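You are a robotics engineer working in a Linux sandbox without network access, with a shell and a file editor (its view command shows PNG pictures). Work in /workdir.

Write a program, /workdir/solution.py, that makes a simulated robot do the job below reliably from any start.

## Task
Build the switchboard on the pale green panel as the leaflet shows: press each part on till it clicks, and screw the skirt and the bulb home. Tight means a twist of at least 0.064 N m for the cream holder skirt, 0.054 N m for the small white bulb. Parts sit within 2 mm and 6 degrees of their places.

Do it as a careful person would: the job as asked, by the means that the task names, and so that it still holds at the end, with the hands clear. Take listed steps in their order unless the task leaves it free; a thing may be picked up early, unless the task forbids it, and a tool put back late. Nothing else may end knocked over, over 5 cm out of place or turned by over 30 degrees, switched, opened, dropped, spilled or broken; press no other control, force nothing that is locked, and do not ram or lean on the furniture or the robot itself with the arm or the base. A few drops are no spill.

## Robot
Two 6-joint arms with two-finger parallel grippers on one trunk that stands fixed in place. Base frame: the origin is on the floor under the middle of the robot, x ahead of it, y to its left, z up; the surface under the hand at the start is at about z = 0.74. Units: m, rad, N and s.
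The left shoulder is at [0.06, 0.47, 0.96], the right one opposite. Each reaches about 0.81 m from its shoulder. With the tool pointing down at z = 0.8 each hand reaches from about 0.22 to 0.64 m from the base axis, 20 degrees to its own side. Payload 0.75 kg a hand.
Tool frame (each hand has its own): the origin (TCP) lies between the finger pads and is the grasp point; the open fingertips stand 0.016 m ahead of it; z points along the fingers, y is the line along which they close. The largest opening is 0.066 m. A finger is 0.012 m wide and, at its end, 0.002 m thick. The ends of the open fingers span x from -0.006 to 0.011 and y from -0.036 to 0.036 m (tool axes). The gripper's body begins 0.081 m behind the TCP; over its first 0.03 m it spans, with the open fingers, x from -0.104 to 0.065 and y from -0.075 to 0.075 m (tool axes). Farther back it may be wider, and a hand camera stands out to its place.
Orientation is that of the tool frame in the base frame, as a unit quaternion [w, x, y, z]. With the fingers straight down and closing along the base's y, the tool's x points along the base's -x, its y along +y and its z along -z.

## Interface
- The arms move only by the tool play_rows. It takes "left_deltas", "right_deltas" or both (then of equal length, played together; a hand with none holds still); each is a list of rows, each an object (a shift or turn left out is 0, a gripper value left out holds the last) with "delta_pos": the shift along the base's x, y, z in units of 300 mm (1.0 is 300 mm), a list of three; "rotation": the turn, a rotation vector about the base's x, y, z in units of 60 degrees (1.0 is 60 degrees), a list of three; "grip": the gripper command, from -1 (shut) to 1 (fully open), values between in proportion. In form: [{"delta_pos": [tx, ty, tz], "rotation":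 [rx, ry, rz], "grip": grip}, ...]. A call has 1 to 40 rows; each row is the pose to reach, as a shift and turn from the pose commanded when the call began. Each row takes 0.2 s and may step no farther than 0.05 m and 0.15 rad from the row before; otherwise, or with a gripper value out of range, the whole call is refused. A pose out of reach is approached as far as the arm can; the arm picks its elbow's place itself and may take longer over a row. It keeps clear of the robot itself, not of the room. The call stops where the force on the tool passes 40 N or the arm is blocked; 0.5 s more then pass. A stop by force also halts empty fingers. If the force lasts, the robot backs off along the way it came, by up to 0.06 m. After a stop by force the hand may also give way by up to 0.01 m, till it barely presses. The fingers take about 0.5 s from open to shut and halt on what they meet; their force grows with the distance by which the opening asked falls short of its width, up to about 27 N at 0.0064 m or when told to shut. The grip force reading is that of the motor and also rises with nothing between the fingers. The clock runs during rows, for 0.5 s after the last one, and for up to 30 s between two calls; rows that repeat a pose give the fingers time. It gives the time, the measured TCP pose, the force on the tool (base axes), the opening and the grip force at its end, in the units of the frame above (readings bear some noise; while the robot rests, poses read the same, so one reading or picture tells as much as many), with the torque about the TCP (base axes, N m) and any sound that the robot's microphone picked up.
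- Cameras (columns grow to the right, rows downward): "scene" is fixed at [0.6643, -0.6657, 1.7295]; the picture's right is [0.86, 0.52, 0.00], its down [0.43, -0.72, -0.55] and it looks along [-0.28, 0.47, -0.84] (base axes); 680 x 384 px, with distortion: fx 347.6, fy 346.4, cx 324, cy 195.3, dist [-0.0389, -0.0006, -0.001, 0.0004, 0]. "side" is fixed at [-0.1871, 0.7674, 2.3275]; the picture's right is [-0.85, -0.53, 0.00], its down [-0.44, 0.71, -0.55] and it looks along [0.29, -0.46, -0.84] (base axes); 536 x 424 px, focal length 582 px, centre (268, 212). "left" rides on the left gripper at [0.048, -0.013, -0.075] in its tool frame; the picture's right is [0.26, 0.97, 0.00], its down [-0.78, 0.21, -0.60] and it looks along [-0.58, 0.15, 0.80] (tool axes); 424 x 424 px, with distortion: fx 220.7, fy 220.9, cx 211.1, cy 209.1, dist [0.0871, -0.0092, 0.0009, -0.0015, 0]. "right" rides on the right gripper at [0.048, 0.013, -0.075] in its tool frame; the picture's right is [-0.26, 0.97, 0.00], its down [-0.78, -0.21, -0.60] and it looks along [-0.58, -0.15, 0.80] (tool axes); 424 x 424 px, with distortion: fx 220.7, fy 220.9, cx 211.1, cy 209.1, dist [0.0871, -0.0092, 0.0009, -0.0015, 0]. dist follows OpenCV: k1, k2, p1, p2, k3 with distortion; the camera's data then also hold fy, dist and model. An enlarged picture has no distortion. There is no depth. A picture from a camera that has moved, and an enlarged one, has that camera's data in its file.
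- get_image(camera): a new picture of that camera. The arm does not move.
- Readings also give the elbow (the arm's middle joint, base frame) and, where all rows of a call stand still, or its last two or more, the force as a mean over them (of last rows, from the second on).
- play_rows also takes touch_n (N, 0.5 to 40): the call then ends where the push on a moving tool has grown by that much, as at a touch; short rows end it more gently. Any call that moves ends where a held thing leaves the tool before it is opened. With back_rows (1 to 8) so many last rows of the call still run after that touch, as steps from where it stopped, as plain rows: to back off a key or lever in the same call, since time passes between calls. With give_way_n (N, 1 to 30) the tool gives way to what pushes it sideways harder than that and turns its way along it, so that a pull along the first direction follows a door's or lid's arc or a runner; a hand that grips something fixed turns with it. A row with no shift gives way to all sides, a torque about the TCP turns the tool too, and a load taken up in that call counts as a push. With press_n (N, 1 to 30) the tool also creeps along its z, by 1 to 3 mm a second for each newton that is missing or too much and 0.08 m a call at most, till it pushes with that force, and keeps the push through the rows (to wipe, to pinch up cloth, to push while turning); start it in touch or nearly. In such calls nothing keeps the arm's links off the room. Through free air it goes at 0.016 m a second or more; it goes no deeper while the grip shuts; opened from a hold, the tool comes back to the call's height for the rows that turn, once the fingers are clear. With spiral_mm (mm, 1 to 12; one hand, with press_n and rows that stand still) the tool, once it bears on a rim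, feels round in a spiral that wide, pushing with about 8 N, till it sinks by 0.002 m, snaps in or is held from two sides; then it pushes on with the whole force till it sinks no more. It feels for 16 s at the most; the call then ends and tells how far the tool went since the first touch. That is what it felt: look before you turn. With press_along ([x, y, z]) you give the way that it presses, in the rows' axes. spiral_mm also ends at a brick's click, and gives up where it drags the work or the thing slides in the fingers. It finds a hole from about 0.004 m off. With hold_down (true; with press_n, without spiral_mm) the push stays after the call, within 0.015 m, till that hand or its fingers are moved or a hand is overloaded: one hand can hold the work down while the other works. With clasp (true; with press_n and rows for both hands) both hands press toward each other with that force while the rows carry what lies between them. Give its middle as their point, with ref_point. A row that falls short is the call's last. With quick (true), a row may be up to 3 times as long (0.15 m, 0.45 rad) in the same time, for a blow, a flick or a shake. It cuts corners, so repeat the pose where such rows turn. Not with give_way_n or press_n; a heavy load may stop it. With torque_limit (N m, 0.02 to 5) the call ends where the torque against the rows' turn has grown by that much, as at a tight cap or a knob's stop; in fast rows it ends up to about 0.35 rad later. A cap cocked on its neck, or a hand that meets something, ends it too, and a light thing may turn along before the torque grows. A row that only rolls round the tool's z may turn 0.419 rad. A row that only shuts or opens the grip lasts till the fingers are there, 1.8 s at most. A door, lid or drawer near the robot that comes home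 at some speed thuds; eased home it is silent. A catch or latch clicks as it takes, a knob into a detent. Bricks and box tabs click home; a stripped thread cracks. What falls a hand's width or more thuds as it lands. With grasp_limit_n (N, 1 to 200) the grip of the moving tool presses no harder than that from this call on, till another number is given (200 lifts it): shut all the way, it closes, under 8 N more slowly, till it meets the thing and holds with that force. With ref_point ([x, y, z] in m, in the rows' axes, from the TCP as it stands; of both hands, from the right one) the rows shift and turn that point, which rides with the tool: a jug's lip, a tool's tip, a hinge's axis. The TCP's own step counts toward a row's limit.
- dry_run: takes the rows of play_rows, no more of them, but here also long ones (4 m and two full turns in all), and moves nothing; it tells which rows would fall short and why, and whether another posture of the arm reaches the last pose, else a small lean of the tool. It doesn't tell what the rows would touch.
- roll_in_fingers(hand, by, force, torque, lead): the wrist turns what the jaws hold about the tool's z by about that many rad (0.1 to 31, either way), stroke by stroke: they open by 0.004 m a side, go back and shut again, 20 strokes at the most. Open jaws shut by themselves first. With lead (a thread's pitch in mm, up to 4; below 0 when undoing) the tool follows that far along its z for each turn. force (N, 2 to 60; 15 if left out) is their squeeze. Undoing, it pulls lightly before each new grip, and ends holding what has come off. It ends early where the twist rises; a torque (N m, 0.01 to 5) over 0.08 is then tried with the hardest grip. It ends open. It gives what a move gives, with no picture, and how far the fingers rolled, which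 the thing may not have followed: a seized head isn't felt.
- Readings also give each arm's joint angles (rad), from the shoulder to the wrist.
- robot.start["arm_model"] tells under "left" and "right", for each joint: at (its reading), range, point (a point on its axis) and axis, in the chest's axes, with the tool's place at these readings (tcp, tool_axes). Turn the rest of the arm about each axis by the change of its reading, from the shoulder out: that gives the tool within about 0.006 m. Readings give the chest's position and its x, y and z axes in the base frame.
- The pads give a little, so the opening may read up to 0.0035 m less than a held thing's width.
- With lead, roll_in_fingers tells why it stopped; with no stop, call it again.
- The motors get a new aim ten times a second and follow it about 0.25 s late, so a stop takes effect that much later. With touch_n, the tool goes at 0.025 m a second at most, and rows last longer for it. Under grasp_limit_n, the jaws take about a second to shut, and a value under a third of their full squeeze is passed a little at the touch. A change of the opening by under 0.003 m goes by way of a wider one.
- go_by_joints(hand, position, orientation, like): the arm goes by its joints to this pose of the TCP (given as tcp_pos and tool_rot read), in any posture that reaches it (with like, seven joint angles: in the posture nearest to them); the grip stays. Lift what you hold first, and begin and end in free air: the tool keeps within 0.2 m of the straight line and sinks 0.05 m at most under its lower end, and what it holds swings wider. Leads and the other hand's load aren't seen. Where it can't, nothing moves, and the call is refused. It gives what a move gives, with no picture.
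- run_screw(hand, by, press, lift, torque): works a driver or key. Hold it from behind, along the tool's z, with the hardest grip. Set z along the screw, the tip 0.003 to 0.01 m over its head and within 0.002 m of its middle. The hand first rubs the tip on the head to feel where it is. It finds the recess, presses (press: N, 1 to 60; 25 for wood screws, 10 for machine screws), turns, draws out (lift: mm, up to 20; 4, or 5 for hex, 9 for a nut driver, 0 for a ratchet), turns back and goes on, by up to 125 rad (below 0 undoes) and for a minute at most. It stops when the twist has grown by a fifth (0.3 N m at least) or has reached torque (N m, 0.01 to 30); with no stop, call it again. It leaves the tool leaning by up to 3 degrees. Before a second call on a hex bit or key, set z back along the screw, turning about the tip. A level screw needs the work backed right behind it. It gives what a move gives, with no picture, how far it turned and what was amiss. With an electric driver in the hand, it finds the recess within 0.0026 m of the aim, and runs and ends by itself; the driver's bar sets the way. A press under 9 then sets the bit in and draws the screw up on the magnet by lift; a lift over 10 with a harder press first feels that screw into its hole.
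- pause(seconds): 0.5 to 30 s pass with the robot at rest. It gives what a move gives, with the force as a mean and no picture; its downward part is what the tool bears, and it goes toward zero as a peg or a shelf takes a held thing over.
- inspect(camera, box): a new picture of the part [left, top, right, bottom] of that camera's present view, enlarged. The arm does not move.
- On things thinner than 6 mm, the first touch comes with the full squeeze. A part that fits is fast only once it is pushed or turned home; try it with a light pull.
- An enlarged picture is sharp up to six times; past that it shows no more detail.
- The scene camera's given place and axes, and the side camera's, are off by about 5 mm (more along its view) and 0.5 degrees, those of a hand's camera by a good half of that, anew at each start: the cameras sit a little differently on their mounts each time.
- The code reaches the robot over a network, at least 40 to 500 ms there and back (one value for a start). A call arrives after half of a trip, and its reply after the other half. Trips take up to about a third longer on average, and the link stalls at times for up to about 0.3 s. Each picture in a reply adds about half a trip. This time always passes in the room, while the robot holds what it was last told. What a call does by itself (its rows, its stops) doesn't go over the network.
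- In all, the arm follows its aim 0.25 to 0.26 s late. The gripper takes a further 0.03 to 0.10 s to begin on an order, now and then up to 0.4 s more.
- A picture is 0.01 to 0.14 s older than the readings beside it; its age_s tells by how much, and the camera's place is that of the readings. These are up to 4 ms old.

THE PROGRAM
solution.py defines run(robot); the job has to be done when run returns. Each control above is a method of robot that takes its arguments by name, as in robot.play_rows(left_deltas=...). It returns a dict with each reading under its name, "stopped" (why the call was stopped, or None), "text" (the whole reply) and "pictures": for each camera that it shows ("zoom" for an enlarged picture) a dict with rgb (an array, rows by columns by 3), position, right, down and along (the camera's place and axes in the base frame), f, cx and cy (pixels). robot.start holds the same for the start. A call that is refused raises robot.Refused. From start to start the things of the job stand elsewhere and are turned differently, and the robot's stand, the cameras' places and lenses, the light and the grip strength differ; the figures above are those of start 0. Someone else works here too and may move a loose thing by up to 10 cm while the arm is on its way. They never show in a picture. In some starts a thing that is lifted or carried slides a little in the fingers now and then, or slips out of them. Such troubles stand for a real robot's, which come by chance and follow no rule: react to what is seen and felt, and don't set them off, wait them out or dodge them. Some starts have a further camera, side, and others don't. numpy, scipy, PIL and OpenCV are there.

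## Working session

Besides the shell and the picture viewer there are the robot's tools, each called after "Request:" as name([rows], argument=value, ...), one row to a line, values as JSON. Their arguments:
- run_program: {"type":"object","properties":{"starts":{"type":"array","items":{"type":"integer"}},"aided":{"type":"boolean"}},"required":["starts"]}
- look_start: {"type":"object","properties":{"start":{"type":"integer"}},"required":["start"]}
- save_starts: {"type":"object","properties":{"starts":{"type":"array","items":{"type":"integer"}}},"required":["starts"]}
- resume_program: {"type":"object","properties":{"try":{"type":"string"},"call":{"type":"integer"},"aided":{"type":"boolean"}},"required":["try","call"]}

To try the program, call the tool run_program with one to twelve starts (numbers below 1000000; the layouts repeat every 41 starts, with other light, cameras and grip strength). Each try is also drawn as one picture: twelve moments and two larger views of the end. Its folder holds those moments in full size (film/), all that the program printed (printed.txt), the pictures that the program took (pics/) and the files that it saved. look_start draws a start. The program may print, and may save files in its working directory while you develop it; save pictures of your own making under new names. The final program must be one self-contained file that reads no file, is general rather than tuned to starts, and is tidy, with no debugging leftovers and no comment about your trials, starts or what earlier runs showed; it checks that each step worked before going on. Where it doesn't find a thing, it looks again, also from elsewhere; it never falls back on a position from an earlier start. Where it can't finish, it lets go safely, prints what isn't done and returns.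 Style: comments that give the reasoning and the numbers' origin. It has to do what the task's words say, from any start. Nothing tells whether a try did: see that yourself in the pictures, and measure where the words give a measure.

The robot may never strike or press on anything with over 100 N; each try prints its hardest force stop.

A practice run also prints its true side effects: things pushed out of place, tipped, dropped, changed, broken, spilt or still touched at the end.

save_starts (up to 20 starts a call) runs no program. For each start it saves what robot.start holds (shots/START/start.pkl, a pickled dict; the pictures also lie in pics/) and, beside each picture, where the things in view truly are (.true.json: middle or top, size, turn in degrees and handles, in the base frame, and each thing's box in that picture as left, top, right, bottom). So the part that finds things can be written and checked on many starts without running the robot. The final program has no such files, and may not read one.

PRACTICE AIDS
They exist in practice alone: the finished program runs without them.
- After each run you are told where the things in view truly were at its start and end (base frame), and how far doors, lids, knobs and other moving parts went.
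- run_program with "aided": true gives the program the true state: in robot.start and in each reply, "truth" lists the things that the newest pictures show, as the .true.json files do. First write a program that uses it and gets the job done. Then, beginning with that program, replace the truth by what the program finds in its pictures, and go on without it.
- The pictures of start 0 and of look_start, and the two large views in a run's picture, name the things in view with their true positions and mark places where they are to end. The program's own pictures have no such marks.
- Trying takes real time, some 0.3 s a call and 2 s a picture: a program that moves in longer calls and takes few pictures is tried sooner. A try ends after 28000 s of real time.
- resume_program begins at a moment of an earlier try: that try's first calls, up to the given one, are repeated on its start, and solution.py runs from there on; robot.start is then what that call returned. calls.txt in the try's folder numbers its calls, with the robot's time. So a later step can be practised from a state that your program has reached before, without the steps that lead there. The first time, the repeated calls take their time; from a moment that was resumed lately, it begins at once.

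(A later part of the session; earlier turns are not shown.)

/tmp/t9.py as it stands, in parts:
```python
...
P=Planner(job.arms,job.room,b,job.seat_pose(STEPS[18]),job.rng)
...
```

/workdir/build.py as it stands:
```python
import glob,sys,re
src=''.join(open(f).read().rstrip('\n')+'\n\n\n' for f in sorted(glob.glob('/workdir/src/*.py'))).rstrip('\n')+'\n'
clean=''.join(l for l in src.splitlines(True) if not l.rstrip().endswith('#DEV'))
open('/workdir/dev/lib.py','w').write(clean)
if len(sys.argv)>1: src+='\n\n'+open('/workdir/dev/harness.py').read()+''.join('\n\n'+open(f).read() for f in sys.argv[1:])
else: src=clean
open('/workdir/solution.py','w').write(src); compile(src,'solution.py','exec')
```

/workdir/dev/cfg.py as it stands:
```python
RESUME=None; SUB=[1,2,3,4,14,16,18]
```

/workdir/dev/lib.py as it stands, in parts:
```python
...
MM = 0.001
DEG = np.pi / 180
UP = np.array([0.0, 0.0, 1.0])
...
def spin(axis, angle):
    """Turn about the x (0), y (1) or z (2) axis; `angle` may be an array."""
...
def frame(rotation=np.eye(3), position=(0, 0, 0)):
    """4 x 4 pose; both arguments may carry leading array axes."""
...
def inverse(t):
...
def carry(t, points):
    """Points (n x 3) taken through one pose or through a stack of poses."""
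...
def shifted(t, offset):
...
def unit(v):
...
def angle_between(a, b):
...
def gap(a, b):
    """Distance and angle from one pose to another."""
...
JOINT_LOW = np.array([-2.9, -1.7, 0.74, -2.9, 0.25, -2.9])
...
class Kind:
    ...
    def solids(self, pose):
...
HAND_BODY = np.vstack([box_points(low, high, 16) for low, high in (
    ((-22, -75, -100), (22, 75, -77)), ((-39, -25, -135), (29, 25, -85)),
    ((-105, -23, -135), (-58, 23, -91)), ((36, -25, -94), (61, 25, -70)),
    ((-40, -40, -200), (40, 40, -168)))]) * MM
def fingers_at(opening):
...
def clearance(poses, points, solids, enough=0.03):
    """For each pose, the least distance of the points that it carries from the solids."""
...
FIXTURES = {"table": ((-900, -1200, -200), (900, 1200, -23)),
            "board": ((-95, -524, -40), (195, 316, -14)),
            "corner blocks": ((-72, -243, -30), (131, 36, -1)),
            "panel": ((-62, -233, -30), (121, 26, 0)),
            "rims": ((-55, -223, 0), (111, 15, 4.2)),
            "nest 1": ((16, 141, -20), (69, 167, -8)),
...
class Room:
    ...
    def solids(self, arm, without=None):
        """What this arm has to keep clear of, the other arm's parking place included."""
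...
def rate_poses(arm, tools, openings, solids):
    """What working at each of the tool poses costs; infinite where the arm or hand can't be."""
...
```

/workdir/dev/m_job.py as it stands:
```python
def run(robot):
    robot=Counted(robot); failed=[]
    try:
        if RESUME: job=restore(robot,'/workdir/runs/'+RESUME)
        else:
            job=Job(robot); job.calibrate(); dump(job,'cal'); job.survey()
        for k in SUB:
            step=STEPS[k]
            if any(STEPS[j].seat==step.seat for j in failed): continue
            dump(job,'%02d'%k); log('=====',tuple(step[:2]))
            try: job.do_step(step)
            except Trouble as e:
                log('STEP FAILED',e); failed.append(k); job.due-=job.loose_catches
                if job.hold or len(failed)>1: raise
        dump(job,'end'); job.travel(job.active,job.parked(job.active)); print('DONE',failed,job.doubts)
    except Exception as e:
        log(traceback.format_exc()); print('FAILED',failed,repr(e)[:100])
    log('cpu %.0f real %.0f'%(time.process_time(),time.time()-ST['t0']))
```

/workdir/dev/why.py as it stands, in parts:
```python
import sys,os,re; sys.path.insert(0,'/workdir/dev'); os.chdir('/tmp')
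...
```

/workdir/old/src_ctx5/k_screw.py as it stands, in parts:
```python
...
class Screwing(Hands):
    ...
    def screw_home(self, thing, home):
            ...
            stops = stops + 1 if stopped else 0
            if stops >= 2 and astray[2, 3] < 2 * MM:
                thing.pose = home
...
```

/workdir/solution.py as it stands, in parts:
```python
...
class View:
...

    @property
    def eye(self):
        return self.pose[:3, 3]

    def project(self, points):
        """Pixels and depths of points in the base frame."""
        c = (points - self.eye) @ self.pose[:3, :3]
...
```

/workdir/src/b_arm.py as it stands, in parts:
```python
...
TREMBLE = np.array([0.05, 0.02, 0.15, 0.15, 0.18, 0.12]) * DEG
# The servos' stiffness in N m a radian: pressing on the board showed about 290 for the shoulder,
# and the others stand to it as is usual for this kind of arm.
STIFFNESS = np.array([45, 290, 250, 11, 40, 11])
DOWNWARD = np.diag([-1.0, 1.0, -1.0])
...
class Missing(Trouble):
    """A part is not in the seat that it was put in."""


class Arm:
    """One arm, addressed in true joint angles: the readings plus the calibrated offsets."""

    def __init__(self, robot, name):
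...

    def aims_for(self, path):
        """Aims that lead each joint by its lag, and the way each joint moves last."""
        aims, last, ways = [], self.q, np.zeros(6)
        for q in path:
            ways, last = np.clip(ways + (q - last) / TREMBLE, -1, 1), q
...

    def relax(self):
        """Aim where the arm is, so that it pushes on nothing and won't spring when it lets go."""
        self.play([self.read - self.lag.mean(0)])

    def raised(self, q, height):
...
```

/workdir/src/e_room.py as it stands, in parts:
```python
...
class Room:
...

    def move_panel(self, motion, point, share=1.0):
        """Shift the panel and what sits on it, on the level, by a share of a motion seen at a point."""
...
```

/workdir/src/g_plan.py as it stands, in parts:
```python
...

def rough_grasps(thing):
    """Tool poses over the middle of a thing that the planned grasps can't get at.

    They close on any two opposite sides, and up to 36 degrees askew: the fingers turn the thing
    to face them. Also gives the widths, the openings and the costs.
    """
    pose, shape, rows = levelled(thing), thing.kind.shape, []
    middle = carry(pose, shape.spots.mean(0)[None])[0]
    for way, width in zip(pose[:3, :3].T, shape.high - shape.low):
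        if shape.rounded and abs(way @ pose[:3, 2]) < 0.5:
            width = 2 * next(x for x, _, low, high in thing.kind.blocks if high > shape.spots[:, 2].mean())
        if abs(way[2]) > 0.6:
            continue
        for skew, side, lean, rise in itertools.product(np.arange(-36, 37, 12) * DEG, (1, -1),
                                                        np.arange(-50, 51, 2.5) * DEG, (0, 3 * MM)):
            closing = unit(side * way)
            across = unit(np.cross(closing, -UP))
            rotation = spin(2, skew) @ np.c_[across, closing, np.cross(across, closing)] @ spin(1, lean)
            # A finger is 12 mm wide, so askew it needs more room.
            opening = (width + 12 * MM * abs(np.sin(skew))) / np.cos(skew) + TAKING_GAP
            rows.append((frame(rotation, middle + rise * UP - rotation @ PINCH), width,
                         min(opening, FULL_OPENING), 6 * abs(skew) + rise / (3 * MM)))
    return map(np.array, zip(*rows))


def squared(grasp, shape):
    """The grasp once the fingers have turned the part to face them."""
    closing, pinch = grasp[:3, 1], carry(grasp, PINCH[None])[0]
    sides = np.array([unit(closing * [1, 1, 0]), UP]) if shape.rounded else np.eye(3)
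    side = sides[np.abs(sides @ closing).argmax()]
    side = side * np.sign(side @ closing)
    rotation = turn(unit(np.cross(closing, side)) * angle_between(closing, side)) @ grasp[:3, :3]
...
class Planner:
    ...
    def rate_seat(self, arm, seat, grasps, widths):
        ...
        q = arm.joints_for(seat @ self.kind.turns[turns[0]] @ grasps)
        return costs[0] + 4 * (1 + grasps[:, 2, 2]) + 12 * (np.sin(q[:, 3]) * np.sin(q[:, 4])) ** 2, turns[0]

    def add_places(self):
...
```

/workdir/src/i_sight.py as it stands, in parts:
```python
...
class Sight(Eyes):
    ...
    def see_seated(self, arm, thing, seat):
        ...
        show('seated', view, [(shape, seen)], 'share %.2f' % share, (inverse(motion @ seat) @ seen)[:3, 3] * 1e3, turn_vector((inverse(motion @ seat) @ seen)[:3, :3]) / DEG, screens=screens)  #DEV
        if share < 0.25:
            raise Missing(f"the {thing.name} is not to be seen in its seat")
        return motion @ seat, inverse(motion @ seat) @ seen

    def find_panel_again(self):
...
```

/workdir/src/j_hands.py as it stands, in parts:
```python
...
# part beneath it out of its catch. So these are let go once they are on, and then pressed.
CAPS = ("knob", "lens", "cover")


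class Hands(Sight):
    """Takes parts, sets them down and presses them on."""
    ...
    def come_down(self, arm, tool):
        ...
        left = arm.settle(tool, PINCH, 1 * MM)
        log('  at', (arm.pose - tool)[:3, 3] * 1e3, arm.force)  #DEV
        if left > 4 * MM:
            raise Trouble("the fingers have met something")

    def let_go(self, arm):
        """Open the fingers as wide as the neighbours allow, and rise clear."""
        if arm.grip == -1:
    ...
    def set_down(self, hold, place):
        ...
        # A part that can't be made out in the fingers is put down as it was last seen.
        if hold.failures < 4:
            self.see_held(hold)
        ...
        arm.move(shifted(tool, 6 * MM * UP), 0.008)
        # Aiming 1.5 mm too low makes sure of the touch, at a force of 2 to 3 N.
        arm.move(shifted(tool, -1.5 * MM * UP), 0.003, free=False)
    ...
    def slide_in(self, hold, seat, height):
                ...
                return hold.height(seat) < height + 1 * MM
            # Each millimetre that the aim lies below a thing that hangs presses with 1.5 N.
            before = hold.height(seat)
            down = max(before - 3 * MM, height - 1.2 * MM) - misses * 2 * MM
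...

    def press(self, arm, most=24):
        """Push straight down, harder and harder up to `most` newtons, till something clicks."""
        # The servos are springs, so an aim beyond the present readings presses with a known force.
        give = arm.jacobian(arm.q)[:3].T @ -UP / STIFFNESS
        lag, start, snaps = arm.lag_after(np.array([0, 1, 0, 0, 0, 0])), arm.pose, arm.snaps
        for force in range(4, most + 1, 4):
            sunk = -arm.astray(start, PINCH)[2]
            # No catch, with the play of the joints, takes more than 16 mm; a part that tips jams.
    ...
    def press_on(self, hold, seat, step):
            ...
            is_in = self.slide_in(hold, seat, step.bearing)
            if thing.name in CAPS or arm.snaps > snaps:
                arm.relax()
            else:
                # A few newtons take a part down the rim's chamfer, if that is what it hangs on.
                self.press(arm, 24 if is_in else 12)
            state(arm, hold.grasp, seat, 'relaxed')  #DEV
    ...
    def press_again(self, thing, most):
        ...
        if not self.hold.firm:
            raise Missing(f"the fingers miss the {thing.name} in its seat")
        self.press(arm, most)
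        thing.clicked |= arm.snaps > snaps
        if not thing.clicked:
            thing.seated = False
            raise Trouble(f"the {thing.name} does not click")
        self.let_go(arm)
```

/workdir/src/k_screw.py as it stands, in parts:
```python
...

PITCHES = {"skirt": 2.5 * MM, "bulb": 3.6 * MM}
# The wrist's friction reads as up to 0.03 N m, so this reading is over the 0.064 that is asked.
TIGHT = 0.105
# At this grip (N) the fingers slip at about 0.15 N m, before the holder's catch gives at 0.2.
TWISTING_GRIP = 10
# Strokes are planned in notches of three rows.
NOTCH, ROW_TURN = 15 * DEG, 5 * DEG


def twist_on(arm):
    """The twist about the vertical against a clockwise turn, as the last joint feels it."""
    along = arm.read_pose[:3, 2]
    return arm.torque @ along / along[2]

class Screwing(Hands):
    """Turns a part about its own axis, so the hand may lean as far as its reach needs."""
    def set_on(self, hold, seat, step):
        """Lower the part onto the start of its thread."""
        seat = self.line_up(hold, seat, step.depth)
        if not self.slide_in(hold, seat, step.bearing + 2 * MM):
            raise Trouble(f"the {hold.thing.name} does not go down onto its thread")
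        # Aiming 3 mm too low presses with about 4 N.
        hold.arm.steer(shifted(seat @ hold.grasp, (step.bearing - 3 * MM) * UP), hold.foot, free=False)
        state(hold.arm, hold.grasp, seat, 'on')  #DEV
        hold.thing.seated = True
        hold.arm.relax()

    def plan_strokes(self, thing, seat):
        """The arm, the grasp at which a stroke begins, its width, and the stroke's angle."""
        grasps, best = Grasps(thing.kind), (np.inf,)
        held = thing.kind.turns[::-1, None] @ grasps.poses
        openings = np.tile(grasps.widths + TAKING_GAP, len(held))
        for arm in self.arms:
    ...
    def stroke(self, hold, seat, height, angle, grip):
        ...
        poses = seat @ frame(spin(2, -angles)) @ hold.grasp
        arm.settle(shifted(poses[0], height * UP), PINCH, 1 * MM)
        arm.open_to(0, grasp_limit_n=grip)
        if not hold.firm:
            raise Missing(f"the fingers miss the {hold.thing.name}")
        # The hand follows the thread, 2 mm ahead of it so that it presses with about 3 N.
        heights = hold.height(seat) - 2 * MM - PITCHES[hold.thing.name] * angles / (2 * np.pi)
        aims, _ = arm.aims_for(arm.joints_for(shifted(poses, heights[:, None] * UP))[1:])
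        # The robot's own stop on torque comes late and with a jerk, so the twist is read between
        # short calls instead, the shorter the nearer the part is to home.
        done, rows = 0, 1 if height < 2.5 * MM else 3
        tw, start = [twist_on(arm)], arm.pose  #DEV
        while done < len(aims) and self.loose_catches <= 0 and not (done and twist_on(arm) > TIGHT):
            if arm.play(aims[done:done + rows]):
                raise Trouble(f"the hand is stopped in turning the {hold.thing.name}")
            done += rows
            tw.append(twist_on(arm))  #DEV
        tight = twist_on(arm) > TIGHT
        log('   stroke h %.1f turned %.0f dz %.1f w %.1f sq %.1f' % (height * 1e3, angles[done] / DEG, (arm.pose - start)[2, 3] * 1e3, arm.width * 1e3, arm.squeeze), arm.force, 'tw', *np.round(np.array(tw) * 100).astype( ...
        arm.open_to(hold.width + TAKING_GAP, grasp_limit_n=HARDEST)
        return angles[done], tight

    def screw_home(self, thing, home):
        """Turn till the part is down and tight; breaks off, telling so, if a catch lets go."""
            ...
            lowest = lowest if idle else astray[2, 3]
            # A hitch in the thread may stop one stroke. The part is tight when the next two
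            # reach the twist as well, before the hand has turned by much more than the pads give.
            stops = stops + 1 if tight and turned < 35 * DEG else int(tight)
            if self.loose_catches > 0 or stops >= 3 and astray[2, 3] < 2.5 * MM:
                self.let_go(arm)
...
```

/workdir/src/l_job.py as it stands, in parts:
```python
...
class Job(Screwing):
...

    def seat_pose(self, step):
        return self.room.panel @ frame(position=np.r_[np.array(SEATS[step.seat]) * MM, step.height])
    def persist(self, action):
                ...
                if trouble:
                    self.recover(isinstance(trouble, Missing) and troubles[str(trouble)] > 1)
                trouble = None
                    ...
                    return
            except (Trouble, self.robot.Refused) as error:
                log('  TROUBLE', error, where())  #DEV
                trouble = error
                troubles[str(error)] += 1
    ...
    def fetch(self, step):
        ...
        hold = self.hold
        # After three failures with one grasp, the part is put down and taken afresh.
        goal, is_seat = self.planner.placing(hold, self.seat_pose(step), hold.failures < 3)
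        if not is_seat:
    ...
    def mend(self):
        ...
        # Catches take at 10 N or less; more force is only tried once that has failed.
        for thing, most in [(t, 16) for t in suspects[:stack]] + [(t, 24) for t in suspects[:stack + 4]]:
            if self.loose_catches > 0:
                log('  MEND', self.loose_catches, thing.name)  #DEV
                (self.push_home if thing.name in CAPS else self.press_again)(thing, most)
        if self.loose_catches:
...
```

```bash
cd /workdir; cp -r src old/src_ctx7
python3 - <<'E'
import re
def sub(f,a,b,n=1):
    s=open('src/'+f).read(); assert s.count(a)>=1,(f,a); open('src/'+f,'w').write(s.replace(a,b) if n==0 else s.replace(a,b,n))
sub('b_arm.py','''# The servos' stiffness in N m a radian: pressing on the board showed about 290 for the shoulder,
# and the others stand to it as is usual for this kind of arm.
STIFFNESS = np.array([45, 290, 250, 11, 40, 11])''','''# The servos' stiffness in N m a radian, from the force readings against the joints' deflection.
# At the panel this makes the hand press with about 0.6 N for each millimetre that it aims lower.
STIFFNESS = np.array([100, 200, 240, 45, 45, 10])
SINKING = np.array([0, 1, 0, 0, 0, 0])''')
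sub('b_arm.py','''    """A part is not in the seat that it was put in."""
''','''    """A part is not in the seat that it was put in."""

    def __init__(self, thing):
        super().__init__(f"the {thing.name} is not in its seat as it should be")
        self.thing = thing
''')
sub('b_arm.py','''    def aims_for(self, path):
        """Aims that lead each joint by its lag, and the way each joint moves last."""
        aims, last, ways = [], self.q, np.zeros(6)
''','''    def aims_for(self, path, ways=0):
        """Aims that lead each joint by its lag, and the way each joint moves last."""
        aims, last = [], self.q
''')
sub('b_arm.py','''    def relax(self):
        """Aim where the arm is, so that it pushes on nothing and won't spring when it lets go."""
        self.play([self.read - self.lag.mean(0)])
''','''    def give(self, q):
        """The servos are springs: this much more aim pushes straight down with one newton."""
        return self.jacobian(q)[:3].T @ -UP / STIFFNESS

    def relax(self, push=0):
        """Aim about where the arm is, so that it won't spring when it lets go.

        A push of a few newtons, which friction holds, keeps it from tugging at a catch.
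        """
        aim = self.read - self.lag.mean(0) + push * self.give(self.q)
        # Near 40 N the robot may have backed off unasked, and rows would count from there.
        if np.linalg.norm(self.force) > 37:
            self.jump(aim)
        else:
            self.play([aim])
''')
# planner
s=open('src/g_plan.py').read()
a=s.index('def rough_grasps'); b=s.index('def squared')
s=s[:a]+'''def rough_grasps(thing):
    """Tool poses on the middle or on either end of a thing that the planned grasps can't get at.

    They close on any two opposite sides, and up to 36 degrees askew: the fingers turn the thing
    to face them. Also gives the widths, the openings and the costs.
    """
    pose, shape, rows = levelled(thing), thing.kind.shape, []
    middle, sizes = shape.spots.mean(0), shape.high - shape.low
    longest = sizes.argmax()
    skew, side, lean, rise = np.reshape(np.meshgrid(
        np.arange(-36, 37, 12) * DEG, (0, np.pi), np.arange(-60, 61, 2.5) * DEG, (0, 3 * MM)), (4, -1))
    for axis, share in itertools.product(range(3), (0.5, 0.17, 0.83)):
        if abs(pose[2, axis]) > 0.6 or share != 0.5 and (axis == longest or sizes[longest] < 30 * MM):
            continue
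        point = middle.copy()
        if share != 0.5:
            point[longest] = shape.low[longest] + share * sizes[longest]
        section = np.abs(shape.edge_points - point)[:, longest] < (np.inf if axis == longest else 5 * MM)
        width, closing = np.ptp(shape.edge_points[section, axis]), pose[:3, axis]
        across = unit(np.cross(closing, -UP))
        rotations = (spin(2, skew) @ np.c_[across, closing, np.cross(across, closing)]
                     @ spin(2, side) @ spin(1, lean))
        # A finger is 12 mm wide, so askew it needs more room.
        openings = (width + 12 * MM * np.abs(np.sin(skew))) / np.cos(skew) + TAKING_GAP
        rows.append((frame(rotations, carry(pose, point[None]) + rise[:, None] * UP - rotations @ PINCH),
                     np.full(len(skew), width), np.minimum(openings, FULL_OPENING),
                     6 * np.abs(skew) + rise / (3 * MM) + 3 * (share != 0.5)))
    return map(np.concatenate, zip(*rows))


'''+s[b:]
open('src/g_plan.py','w').write(s)
sub('g_plan.py','''        return costs[0] + 4 * (1 + grasps[:, 2, 2]) + 12 * (np.sin(q[:, 3]) * np.sin(q[:, 4])) ** 2, turns[0]
''','''        costs = costs[0] + 14 * (1 + grasps[:, 2, 2]) + 12 * (np.sin(q[:, 3]) * np.sin(q[:, 4])) ** 2
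        if self.thing.name == "bulb":
            # Its globe hides its cap from a camera that looks down more steeply than 56 degrees.
            camera = carry(grasps, arm.mount[None, :3, 3])[:, 0]
            costs += 25 * np.maximum(34 * DEG - angle_between(camera, UP), 0)
        return costs, turns[0]
''')
# sight
sub('i_sight.py','''        if share < 0.25:
            raise Missing(f"the {thing.name} is not to be seen in its seat")
        return motion @ seat, inverse(motion @ seat) @ seen
''','''        # What has clicked may be hidden by now, but can't be far from its place.
        if thing.clicked and (share < 0.45 or self.room.is_covered(thing)):
            seen = motion @ thing.pose
        elif share < 0.25:
            raise Missing(thing)
        return motion @ seat, inverse(motion @ seat) @ seen
''')
sub('e_room.py','''    def move_panel(self''','''    def is_covered(self, thing):
        """Whether another part sits on this one."""
        offsets = [(other.pose - thing.pose)[:3, 3] for other in self.things if other.seated]
        return any(np.hypot(x, y) < 5 * MM < z for x, y, z in offsets)

    def move_panel(self''')
# hands
sub('j_hands.py','''        # Aiming 1.5 mm too low makes sure of the touch, at a force of 2 to 3 N.''','''        # Aiming 1.5 mm too low makes sure of the touch, at a force of about a newton.''')
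sub('j_hands.py','''            # Each millimetre that the aim lies below a thing that hangs presses with 1.5 N.
''','''            # A thing that hangs is pressed by a newton more each time.
''')
sub('j_hands.py','''    def press(self, arm, most=24):
        """Push straight down, harder and harder up to `most` newtons, till something clicks."""
        # The servos are springs, so an aim beyond the present readings presses with a known force.
        give = arm.jacobian(arm.q)[:3].T @ -UP / STIFFNESS
        lag, start, snaps = arm.lag_after(np.array([0, 1, 0, 0, 0, 0])), arm.pose, arm.snaps
        for force in range(4, most + 1, 4):
''','''    def press(self, arm, most):
        """Push straight down, harder and harder up to `most` newtons, till something clicks."""
        give, lag, start, snaps = arm.give(arm.q), arm.lag_after(SINKING), arm.pose, arm.snaps
        for force in range(3, most + 1, 3):
''')
sub('j_hands.py','''arm.force)  #DEV
        arm.relax()

    def press_on''','''arm.force)  #DEV
            if np.linalg.norm(arm.force) > 37:
                break
        arm.relax(3)

    def press_on''')
sub('j_hands.py','''            if thing.name in CAPS or arm.snaps > snaps:
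                arm.relax()
            else:
                # A few newtons take a part down the rim's chamfer, if that is what it hangs on.
                self.press(arm, 24 if is_in else 12)''','''            if thing.name in CAPS or arm.snaps > snaps:
                arm.relax(2)
            else:
                # A few newtons take a part down the rim's chamfer, if that is what it hangs on.
                self.press(arm, 18 if is_in else 9)''')
sub('j_hands.py','''            raise Missing(f"the fingers miss the {thing.name} in its seat")''','''            raise Missing(thing)''')
sub('j_hands.py','''        if not thing.clicked:
            thing.seated = False
            raise''','''        if not thing.clicked:
            thing.seated, self.hold.failures = False, PATIENCE
            raise''')
sub('j_hands.py','''CAPS = ("knob", "lens", "cover")
''','''CAPS = ("knob", "lens", "cover")
# After so many failures with one grasp, a part is put down and looked at afresh.
PATIENCE = 3
''')
sub('j_hands.py','if hold.failures < 4:','if hold.failures <= PATIENCE:')
sub('l_job.py','if hold.failures < 4:','if hold.failures <= PATIENCE:')
sub('l_job.py','''        # After three failures with one grasp, the part is put down and taken afresh.
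        goal, is_seat = self.planner.placing(hold, self.seat_pose(step), hold.failures < 3)''','''        goal, is_seat = self.planner.placing(hold, self.seat_pose(step), hold.failures < PATIENCE)''')
sub('l_job.py','''self.recover(isinstance(trouble, Missing) and troubles[str(trouble)] > 1)''','''self.recover(isinstance(trouble, Missing) and trouble.thing is self.part
                                 and troubles[str(trouble)] > 1)''')
sub('l_job.py','''[(t, 16) for t in suspects[:stack]] + [(t, 24) for t in suspects[:stack + 4]]''','''[(t, 15) for t in suspects[:stack]] + [(t, 24) for t in suspects[:stack + 4]]''')
sub('l_job.py','''(self.push_home if thing.name in CAPS else self.press_again)(thing, most)''','''(self.press_again if self.room.is_covered(thing) else self.push_home)(thing, most)''')
s=open('src/k_screw.py').read()
a=s.index('PITCHES ='); b=s.index('class Screwing')
s=s[:a]+'''PITCHES = {"skirt": 2.5 * MM, "bulb": 3.6 * MM}
# The robot's stop on torque leaves out the joints' friction, so this is well over the 0.064 and
# 0.054 N m that are asked.
TIGHT = 0.09
# The stop comes late. At this grip (N) the fingers slip at about 0.15 N m, before the holder's
# catch gives at 0.2.
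TWISTING_GRIP = 10
# Strokes are planned in notches, and made in rows that turn slowly.
NOTCH, ROW_TURN = 15 * DEG, 5 * DEG


'''+s[b:]
a=s.index('        seat = self.line_up(hold, seat, step.depth)'); b=s.index('    def plan_strokes')
s=s[:a]+'''        seat = self.line_up(hold, seat, step.depth)
        # The thread jerks a part into line as it takes it. In a firm grip that would lever the
        # holder out of its catch, so the part is let go just above it.
        if not self.slide_in(hold, seat, step.bearing + 3 * MM):
            raise Trouble(f"the {hold.thing.name} does not go down onto its thread")
        hold.thing.seated = True

'''+s[b:]
s=s.replace('''        held = thing.kind.turns[::-1, None] @ grasps.poses
''','''        # With the tool's axis through the part's, an upright hand turns by its last joint alone.
        held = thing.kind.turns[::-1, None] @ grasps.poses @ frame(position=PINCH * [1, 0, 0])
''')
a=s.index('        arm.settle(shifted(poses[0]'); b=s.index('    def screw_home')
s=s[:a]+'''        arm.settle(shifted(poses[0], height * UP), PINCH, 1 * MM)
        arm.open_to(0, grasp_limit_n=grip)
        if not hold.firm:
            raise Missing(hold.thing)
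        # The hand follows the thread and pushes with 4 N, so that it never pulls at the holder.
        heights = hold.height(seat) - PITCHES[hold.thing.name] * angles / (2 * np.pi)
        path = arm.joints_for(shifted(poses, heights[:, None] * UP))[1:]
        aims = [aim + 4 * arm.give(q) for q, aim in zip(path, arm.aims_for(path, SINKING)[0])]
        start, t0 = arm.pose, arm.torque[2]  #DEV
        stopped = arm.play(aims, torque_limit=TIGHT)
        turned = angles[np.argmin([gap(arm.pose, pose)[1] for pose in poses])]
        log('   stroke h %.1f turned %.0f dz %.1f tw %.2f>%.2f w %.1f sq %.1f' % (height * 1e3, turned / DEG, (arm.pose - start)[2, 3] * 1e3, t0, arm.torque[2], arm.width * 1e3, arm.squeeze), arm.force, 'STOP' if stopped else '')  #DEV
        if not stopped:
            arm.relax(2)
        elif "torque" not in stopped:
            raise Trouble(stopped)
        arm.open_to(hold.width + TAKING_GAP, grasp_limit_n=HARDEST)
        return turned, bool(stopped)

'''+s[b:]
s=s.replace('''            # A hitch in the thread may stop one stroke. The part is tight when the next two
            # reach the twist as well, before the hand has turned by much more than the pads give.''','''            # A hitch in the thread may stop one stroke. The part is tight when the next one
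            # reaches the twist as well, before the hand has turned by much more than the pads give.''').replace('stops >= 3','stops >= 2')
open('src/k_screw.py','w').write(s)
E
cat >> /tmp/t9.py <<'E'
print(P.taking()[3:])
E
python3 /tmp/t9.py
```

```text
[0.65 0.02 0.77] [ 0.91 -0.    0.43] 0.641991622597053 [0.42 0.13 0.76] [0.67 0.02 0.75]
bulb [0.65 0.02 0.77] False
knob [ 0.62 -0.13  0.75] False
bush [ 0.56 -0.02  0.76] False
{'right': np.float64(1.7512259465971878), 'left': np.float64(3.85016771451007)} 96
[ 7.99 10.3  12.03]
right 0 inf
rough 0 0 0 [0.03 0.04 0.04 0.07]
left 0 inf
rough 0 27 0 [0.03 0.04 0.04 0.07]Traceback (most recent call last):
  File "/tmp/t9.py", line 15, in <module>
    print(P.taking()[3:])
          ~~~~~~~~^^
  File "/workdir/src/g_plan.py", line 221, in taking
    raise Trouble(f"no grasp takes the {self.thing.name} to its seat")
Trouble: no grasp takes the bulb to its seat
```

```bash
cd /workdir; cat > /tmp/t9.py <<'E'
exec(open('/workdir/dev/why.py').read())
job=load('022_start25/state_18.pkl')
b=[t for t in job.room.things if t.name=='bulb'][0]
a=job.arms[1]; print(a.offsets/DEG, b.pose[:3,3])
tools,w,o,e=rough_grasps(b)
for low in (.74,.6,.5):
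    JOINT_LOW[2]=low
    c=rate_poses(a,tools,o,[]); ids=np.flatnonzero(np.isfinite(c)); print(low,len(ids),np.isfinite(rate_poses(a,tools,o,job.room.solids(a))).sum())
    if low==.74:
      S=job.room.solids(a); names=list(FIXTURES)+['s']*3+['park','leaflet']+[t.name for t in job.room.things for s in t.kind.blocks]
      for k in ids[::3]:
        d=[(clearance(tools[k],fingers_at(o[k]),[s])[0],n) for s,n in zip(S,names)]; d2=[(clearance(tools[k],HAND_BODY,[s])[0],n) for s,n in zip(S,names)]
        print('w %.0f o %.0f lean %.0f e %.1f'%(w[k]*1e3,o[k]*1e3,angle_between(tools[k,:3,2],-UP)/DEG,e[k]),a.joints_for(tools[k]),[(n,round(x*1e3,1)) for x,n in sorted(d)[:2]],[(n,round(x*1e3,1)) for x,n in sorted(d2)[:1]])
E
python3 /tmp/t9.py
```

```text
[ 0.37  0.02  0.05 -1.88 -2.44  2.12] [0.61 0.02 0.75]
0.74 27 0
w 26 o 51 lean 50 e 6.8 [-0.69  1.15  0.88  0.21  0.24 -0.24] [('board', np.float64(-0.7)), ('bulb', np.float64(0.5))] [('white base', np.float64(-2.8))]
w 26 o 51 lean 47 e 7.8 [-0.69  1.16  0.83  0.14  0.32 -0.18] [('bulb', np.float64(-0.4)), ('bulb', np.float64(0.4))] [('white carrier', np.float64(0.2))]
w 26 o 44 lean 60 e 5.5 [-0.76  1.17  0.97  1.62  0.3  -1.8 ] [('bulb', np.float64(0.1)), ('board', np.float64(1.4))] [('panel', np.float64(-12.2))]
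w 26 o 44 lean 57 e 6.5 [-0.76  1.16  0.94  1.36  0.29 -1.54] [('bulb', np.float64(-0.4)), ('bush', np.float64(3.8))] [('panel', np.float64(-10.5))]
w 26 o 44 lean 52 e 5.5 [-0.75  1.18  0.87  0.9   0.34 -1.08] [('bulb', np.float64(0.3)), ('board', np.float64(1.9))] [('panel', np.float64(-4.8))]
w 26 o 44 lean 50 e 6.5 [-0.75  1.18  0.82  0.72  0.39 -0.9 ] [('bulb', np.float64(-0.3)), ('board', np.float64(4.0))] [('brown base', np.float64(-5.4))]
w 26 o 44 lean 50 e 6.5 [-0.75  1.17  0.85  0.75  0.37  2.21] [('bulb', np.float64(-0.3)), ('board', np.float64(3.5))] [('panel', np.float64(-12.0))]
w 26 o 44 lean 55 e 5.5 [-0.76  1.17  0.93  1.17  0.3   1.78] [('bulb', np.float64(0.2)), ('board', np.float64(0.9))] [('table', np.float64(-14.2))]
w 26 o 44 lean 57 e 6.5 [-0.76  1.16  0.96  1.41  0.29  1.55] [('bulb', np.float64(-0.4)), ('corner blocks', np.float64(1.4))] [('table', np.float64(-17.5))]
0.6 27 0
0.5 27 0
```

```bash
cd /workdir; python3 - <<'E'
def sub(f,a,b,n=1):
    s=open('src/'+f).read(); assert s.count(a)>=1,(f,a); open('src/'+f,'w').write(s.replace(a,b) if n==0 else s.replace(a,b,n))
sub('l_job.py','''            except (Trouble, self.robot.Refused) as error:
                log('  TROUBLE', error, where())  #DEV
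''','''            except self.setbacks as error:
                log('  TROUBLE', type(error).__name__, error, where())  #DEV
''')
sub('l_job.py','''    def seat_pose(self, step):''','''    @property
    def setbacks(self):
        """What a further try may get past; an odd picture can make a fit fail with a ValueError."""
        return Trouble, self.robot.Refused, ValueError

    def seat_pose(self, step):''')
s=open('src/l_job.py').read()
s+='''
    def prepare(self):
        """Calibrate the arms on the panel and find the parts."""
        for tries_left in (2, 1, 0):
            try:
                self.calibrate()
                break
            except self.setbacks:
                log('  TROUBLE in calibration', where())  #DEV
                if not tries_left:
                    raise
        self.persist(lambda: self.survey() or True)

    def stand_clear(self):
        """Put down what is still in the fingers, and park the hand."""
        arm = self.active
        for _ in range(3):
            try:
                if self.hold and self.hold.firm and not self.hold.thing.seated:
                    self.hold.failures += PATIENCE
                    self.set_down(self.hold, self.planner.placing(self.hold, self.hold.pose, False)[0])
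                if arm and arm.pose[2, 3] < PANEL_Z + 0.1:
                    self.let_go(arm)
                if arm:
                    self.travel(arm, self.parked(arm))
                return
            except self.setbacks as error:
                print(f"In getting clear: {error}.")


def run(robot):
    job, steps = Job(robot), list(STEPS)
    try:
        job.prepare()
        # The leaflet's order is binding, so the work ends at a step that can't be done.
        while steps:
            job.do_step(steps[0])
            steps.pop(0)
    except job.setbacks as error:
        print(f"Stopped: {error}.")
    job.stand_clear()
    for step in steps:
        print(f"Not done: {step.part} at the seat of the {step.seat}.")
    for name in job.doubts:
        print(f"Not sure: a catch at or near the {name} may not be holding.")
    if not steps and not job.doubts:
        print("The switchboard is built: every catch has clicked, and the skirt and the bulb are tight.")
'''
open('src/l_job.py','w').write(s)
open('dev/m_job.py','w').write('''def run(robot):
    import resource
    robot=Counted(robot); failed=[]
    try:
        if RESUME: job=restore(robot,'/workdir/runs/'+RESUME)
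        else:
            job=Job(robot); job.prepare()
        for k in SUB:
            step=STEPS[k]
            if any(STEPS[j].seat==step.seat for j in failed): continue
            dump(job,'%02d'%k); log('=====',k,tuple(step[:2]))
            try: job.do_step(step)
            except Trouble as e:
                log('STEP FAILED',e); failed.append(k); job.due-=job.loose_catches; job.stand_clear()
                if job.hold or len(failed)>2: raise
        dump(job,'end'); job.stand_clear(); print('DONE',failed,job.doubts); log('DONE',failed,job.doubts)
    except Exception as e:
        log(traceback.format_exc()); print('FAILED',failed,repr(e)[:100])
    log('cpu %.0f real %.0f rss %.0f'%(time.process_time(),time.time()-ST['t0'],resource.getrusage(0).ru_maxrss/1e3))
''')
E
echo "RESUME=None; SUB=range(19); CAP=2700" > dev/cfg.py; python3 build.py dev/cfg.py dev/m_job.py; python3 - <<'E'
import ast,builtins,sys
# poor man's undefined-name check
t=ast.parse(open('/workdir/solution.py').read()); defined=set(dir(builtins))
for n in ast.walk(t):
    if isinstance(n,(ast.FunctionDef,ast.ClassDef)): defined.add(n.name)
    elif isinstance(n,ast.Name) and isinstance(n.ctx,ast.Store): defined.add(n.id)
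    elif isinstance(n,ast.arg): defined.add(n.arg)
    elif isinstance(n,ast.alias): defined.add((n.asname or n.name).split('.')[0])
    elif isinstance(n,ast.ExceptHandler) and n.name: defined.add(n.name)
print({n.id for n in ast.walk(t) if isinstance(n,ast.Name) and n.id not in defined})
E
free -m; df -h /workdir | tail -1; du -sh runs
```

```text
set()
               total        used        free      shared  buff/cache   available
Mem:            3987         304        3763          13          87        3683
Swap:              0           0           0
/dev/vda        252G  6.7G   75G   9% /
5.0G	runs
```

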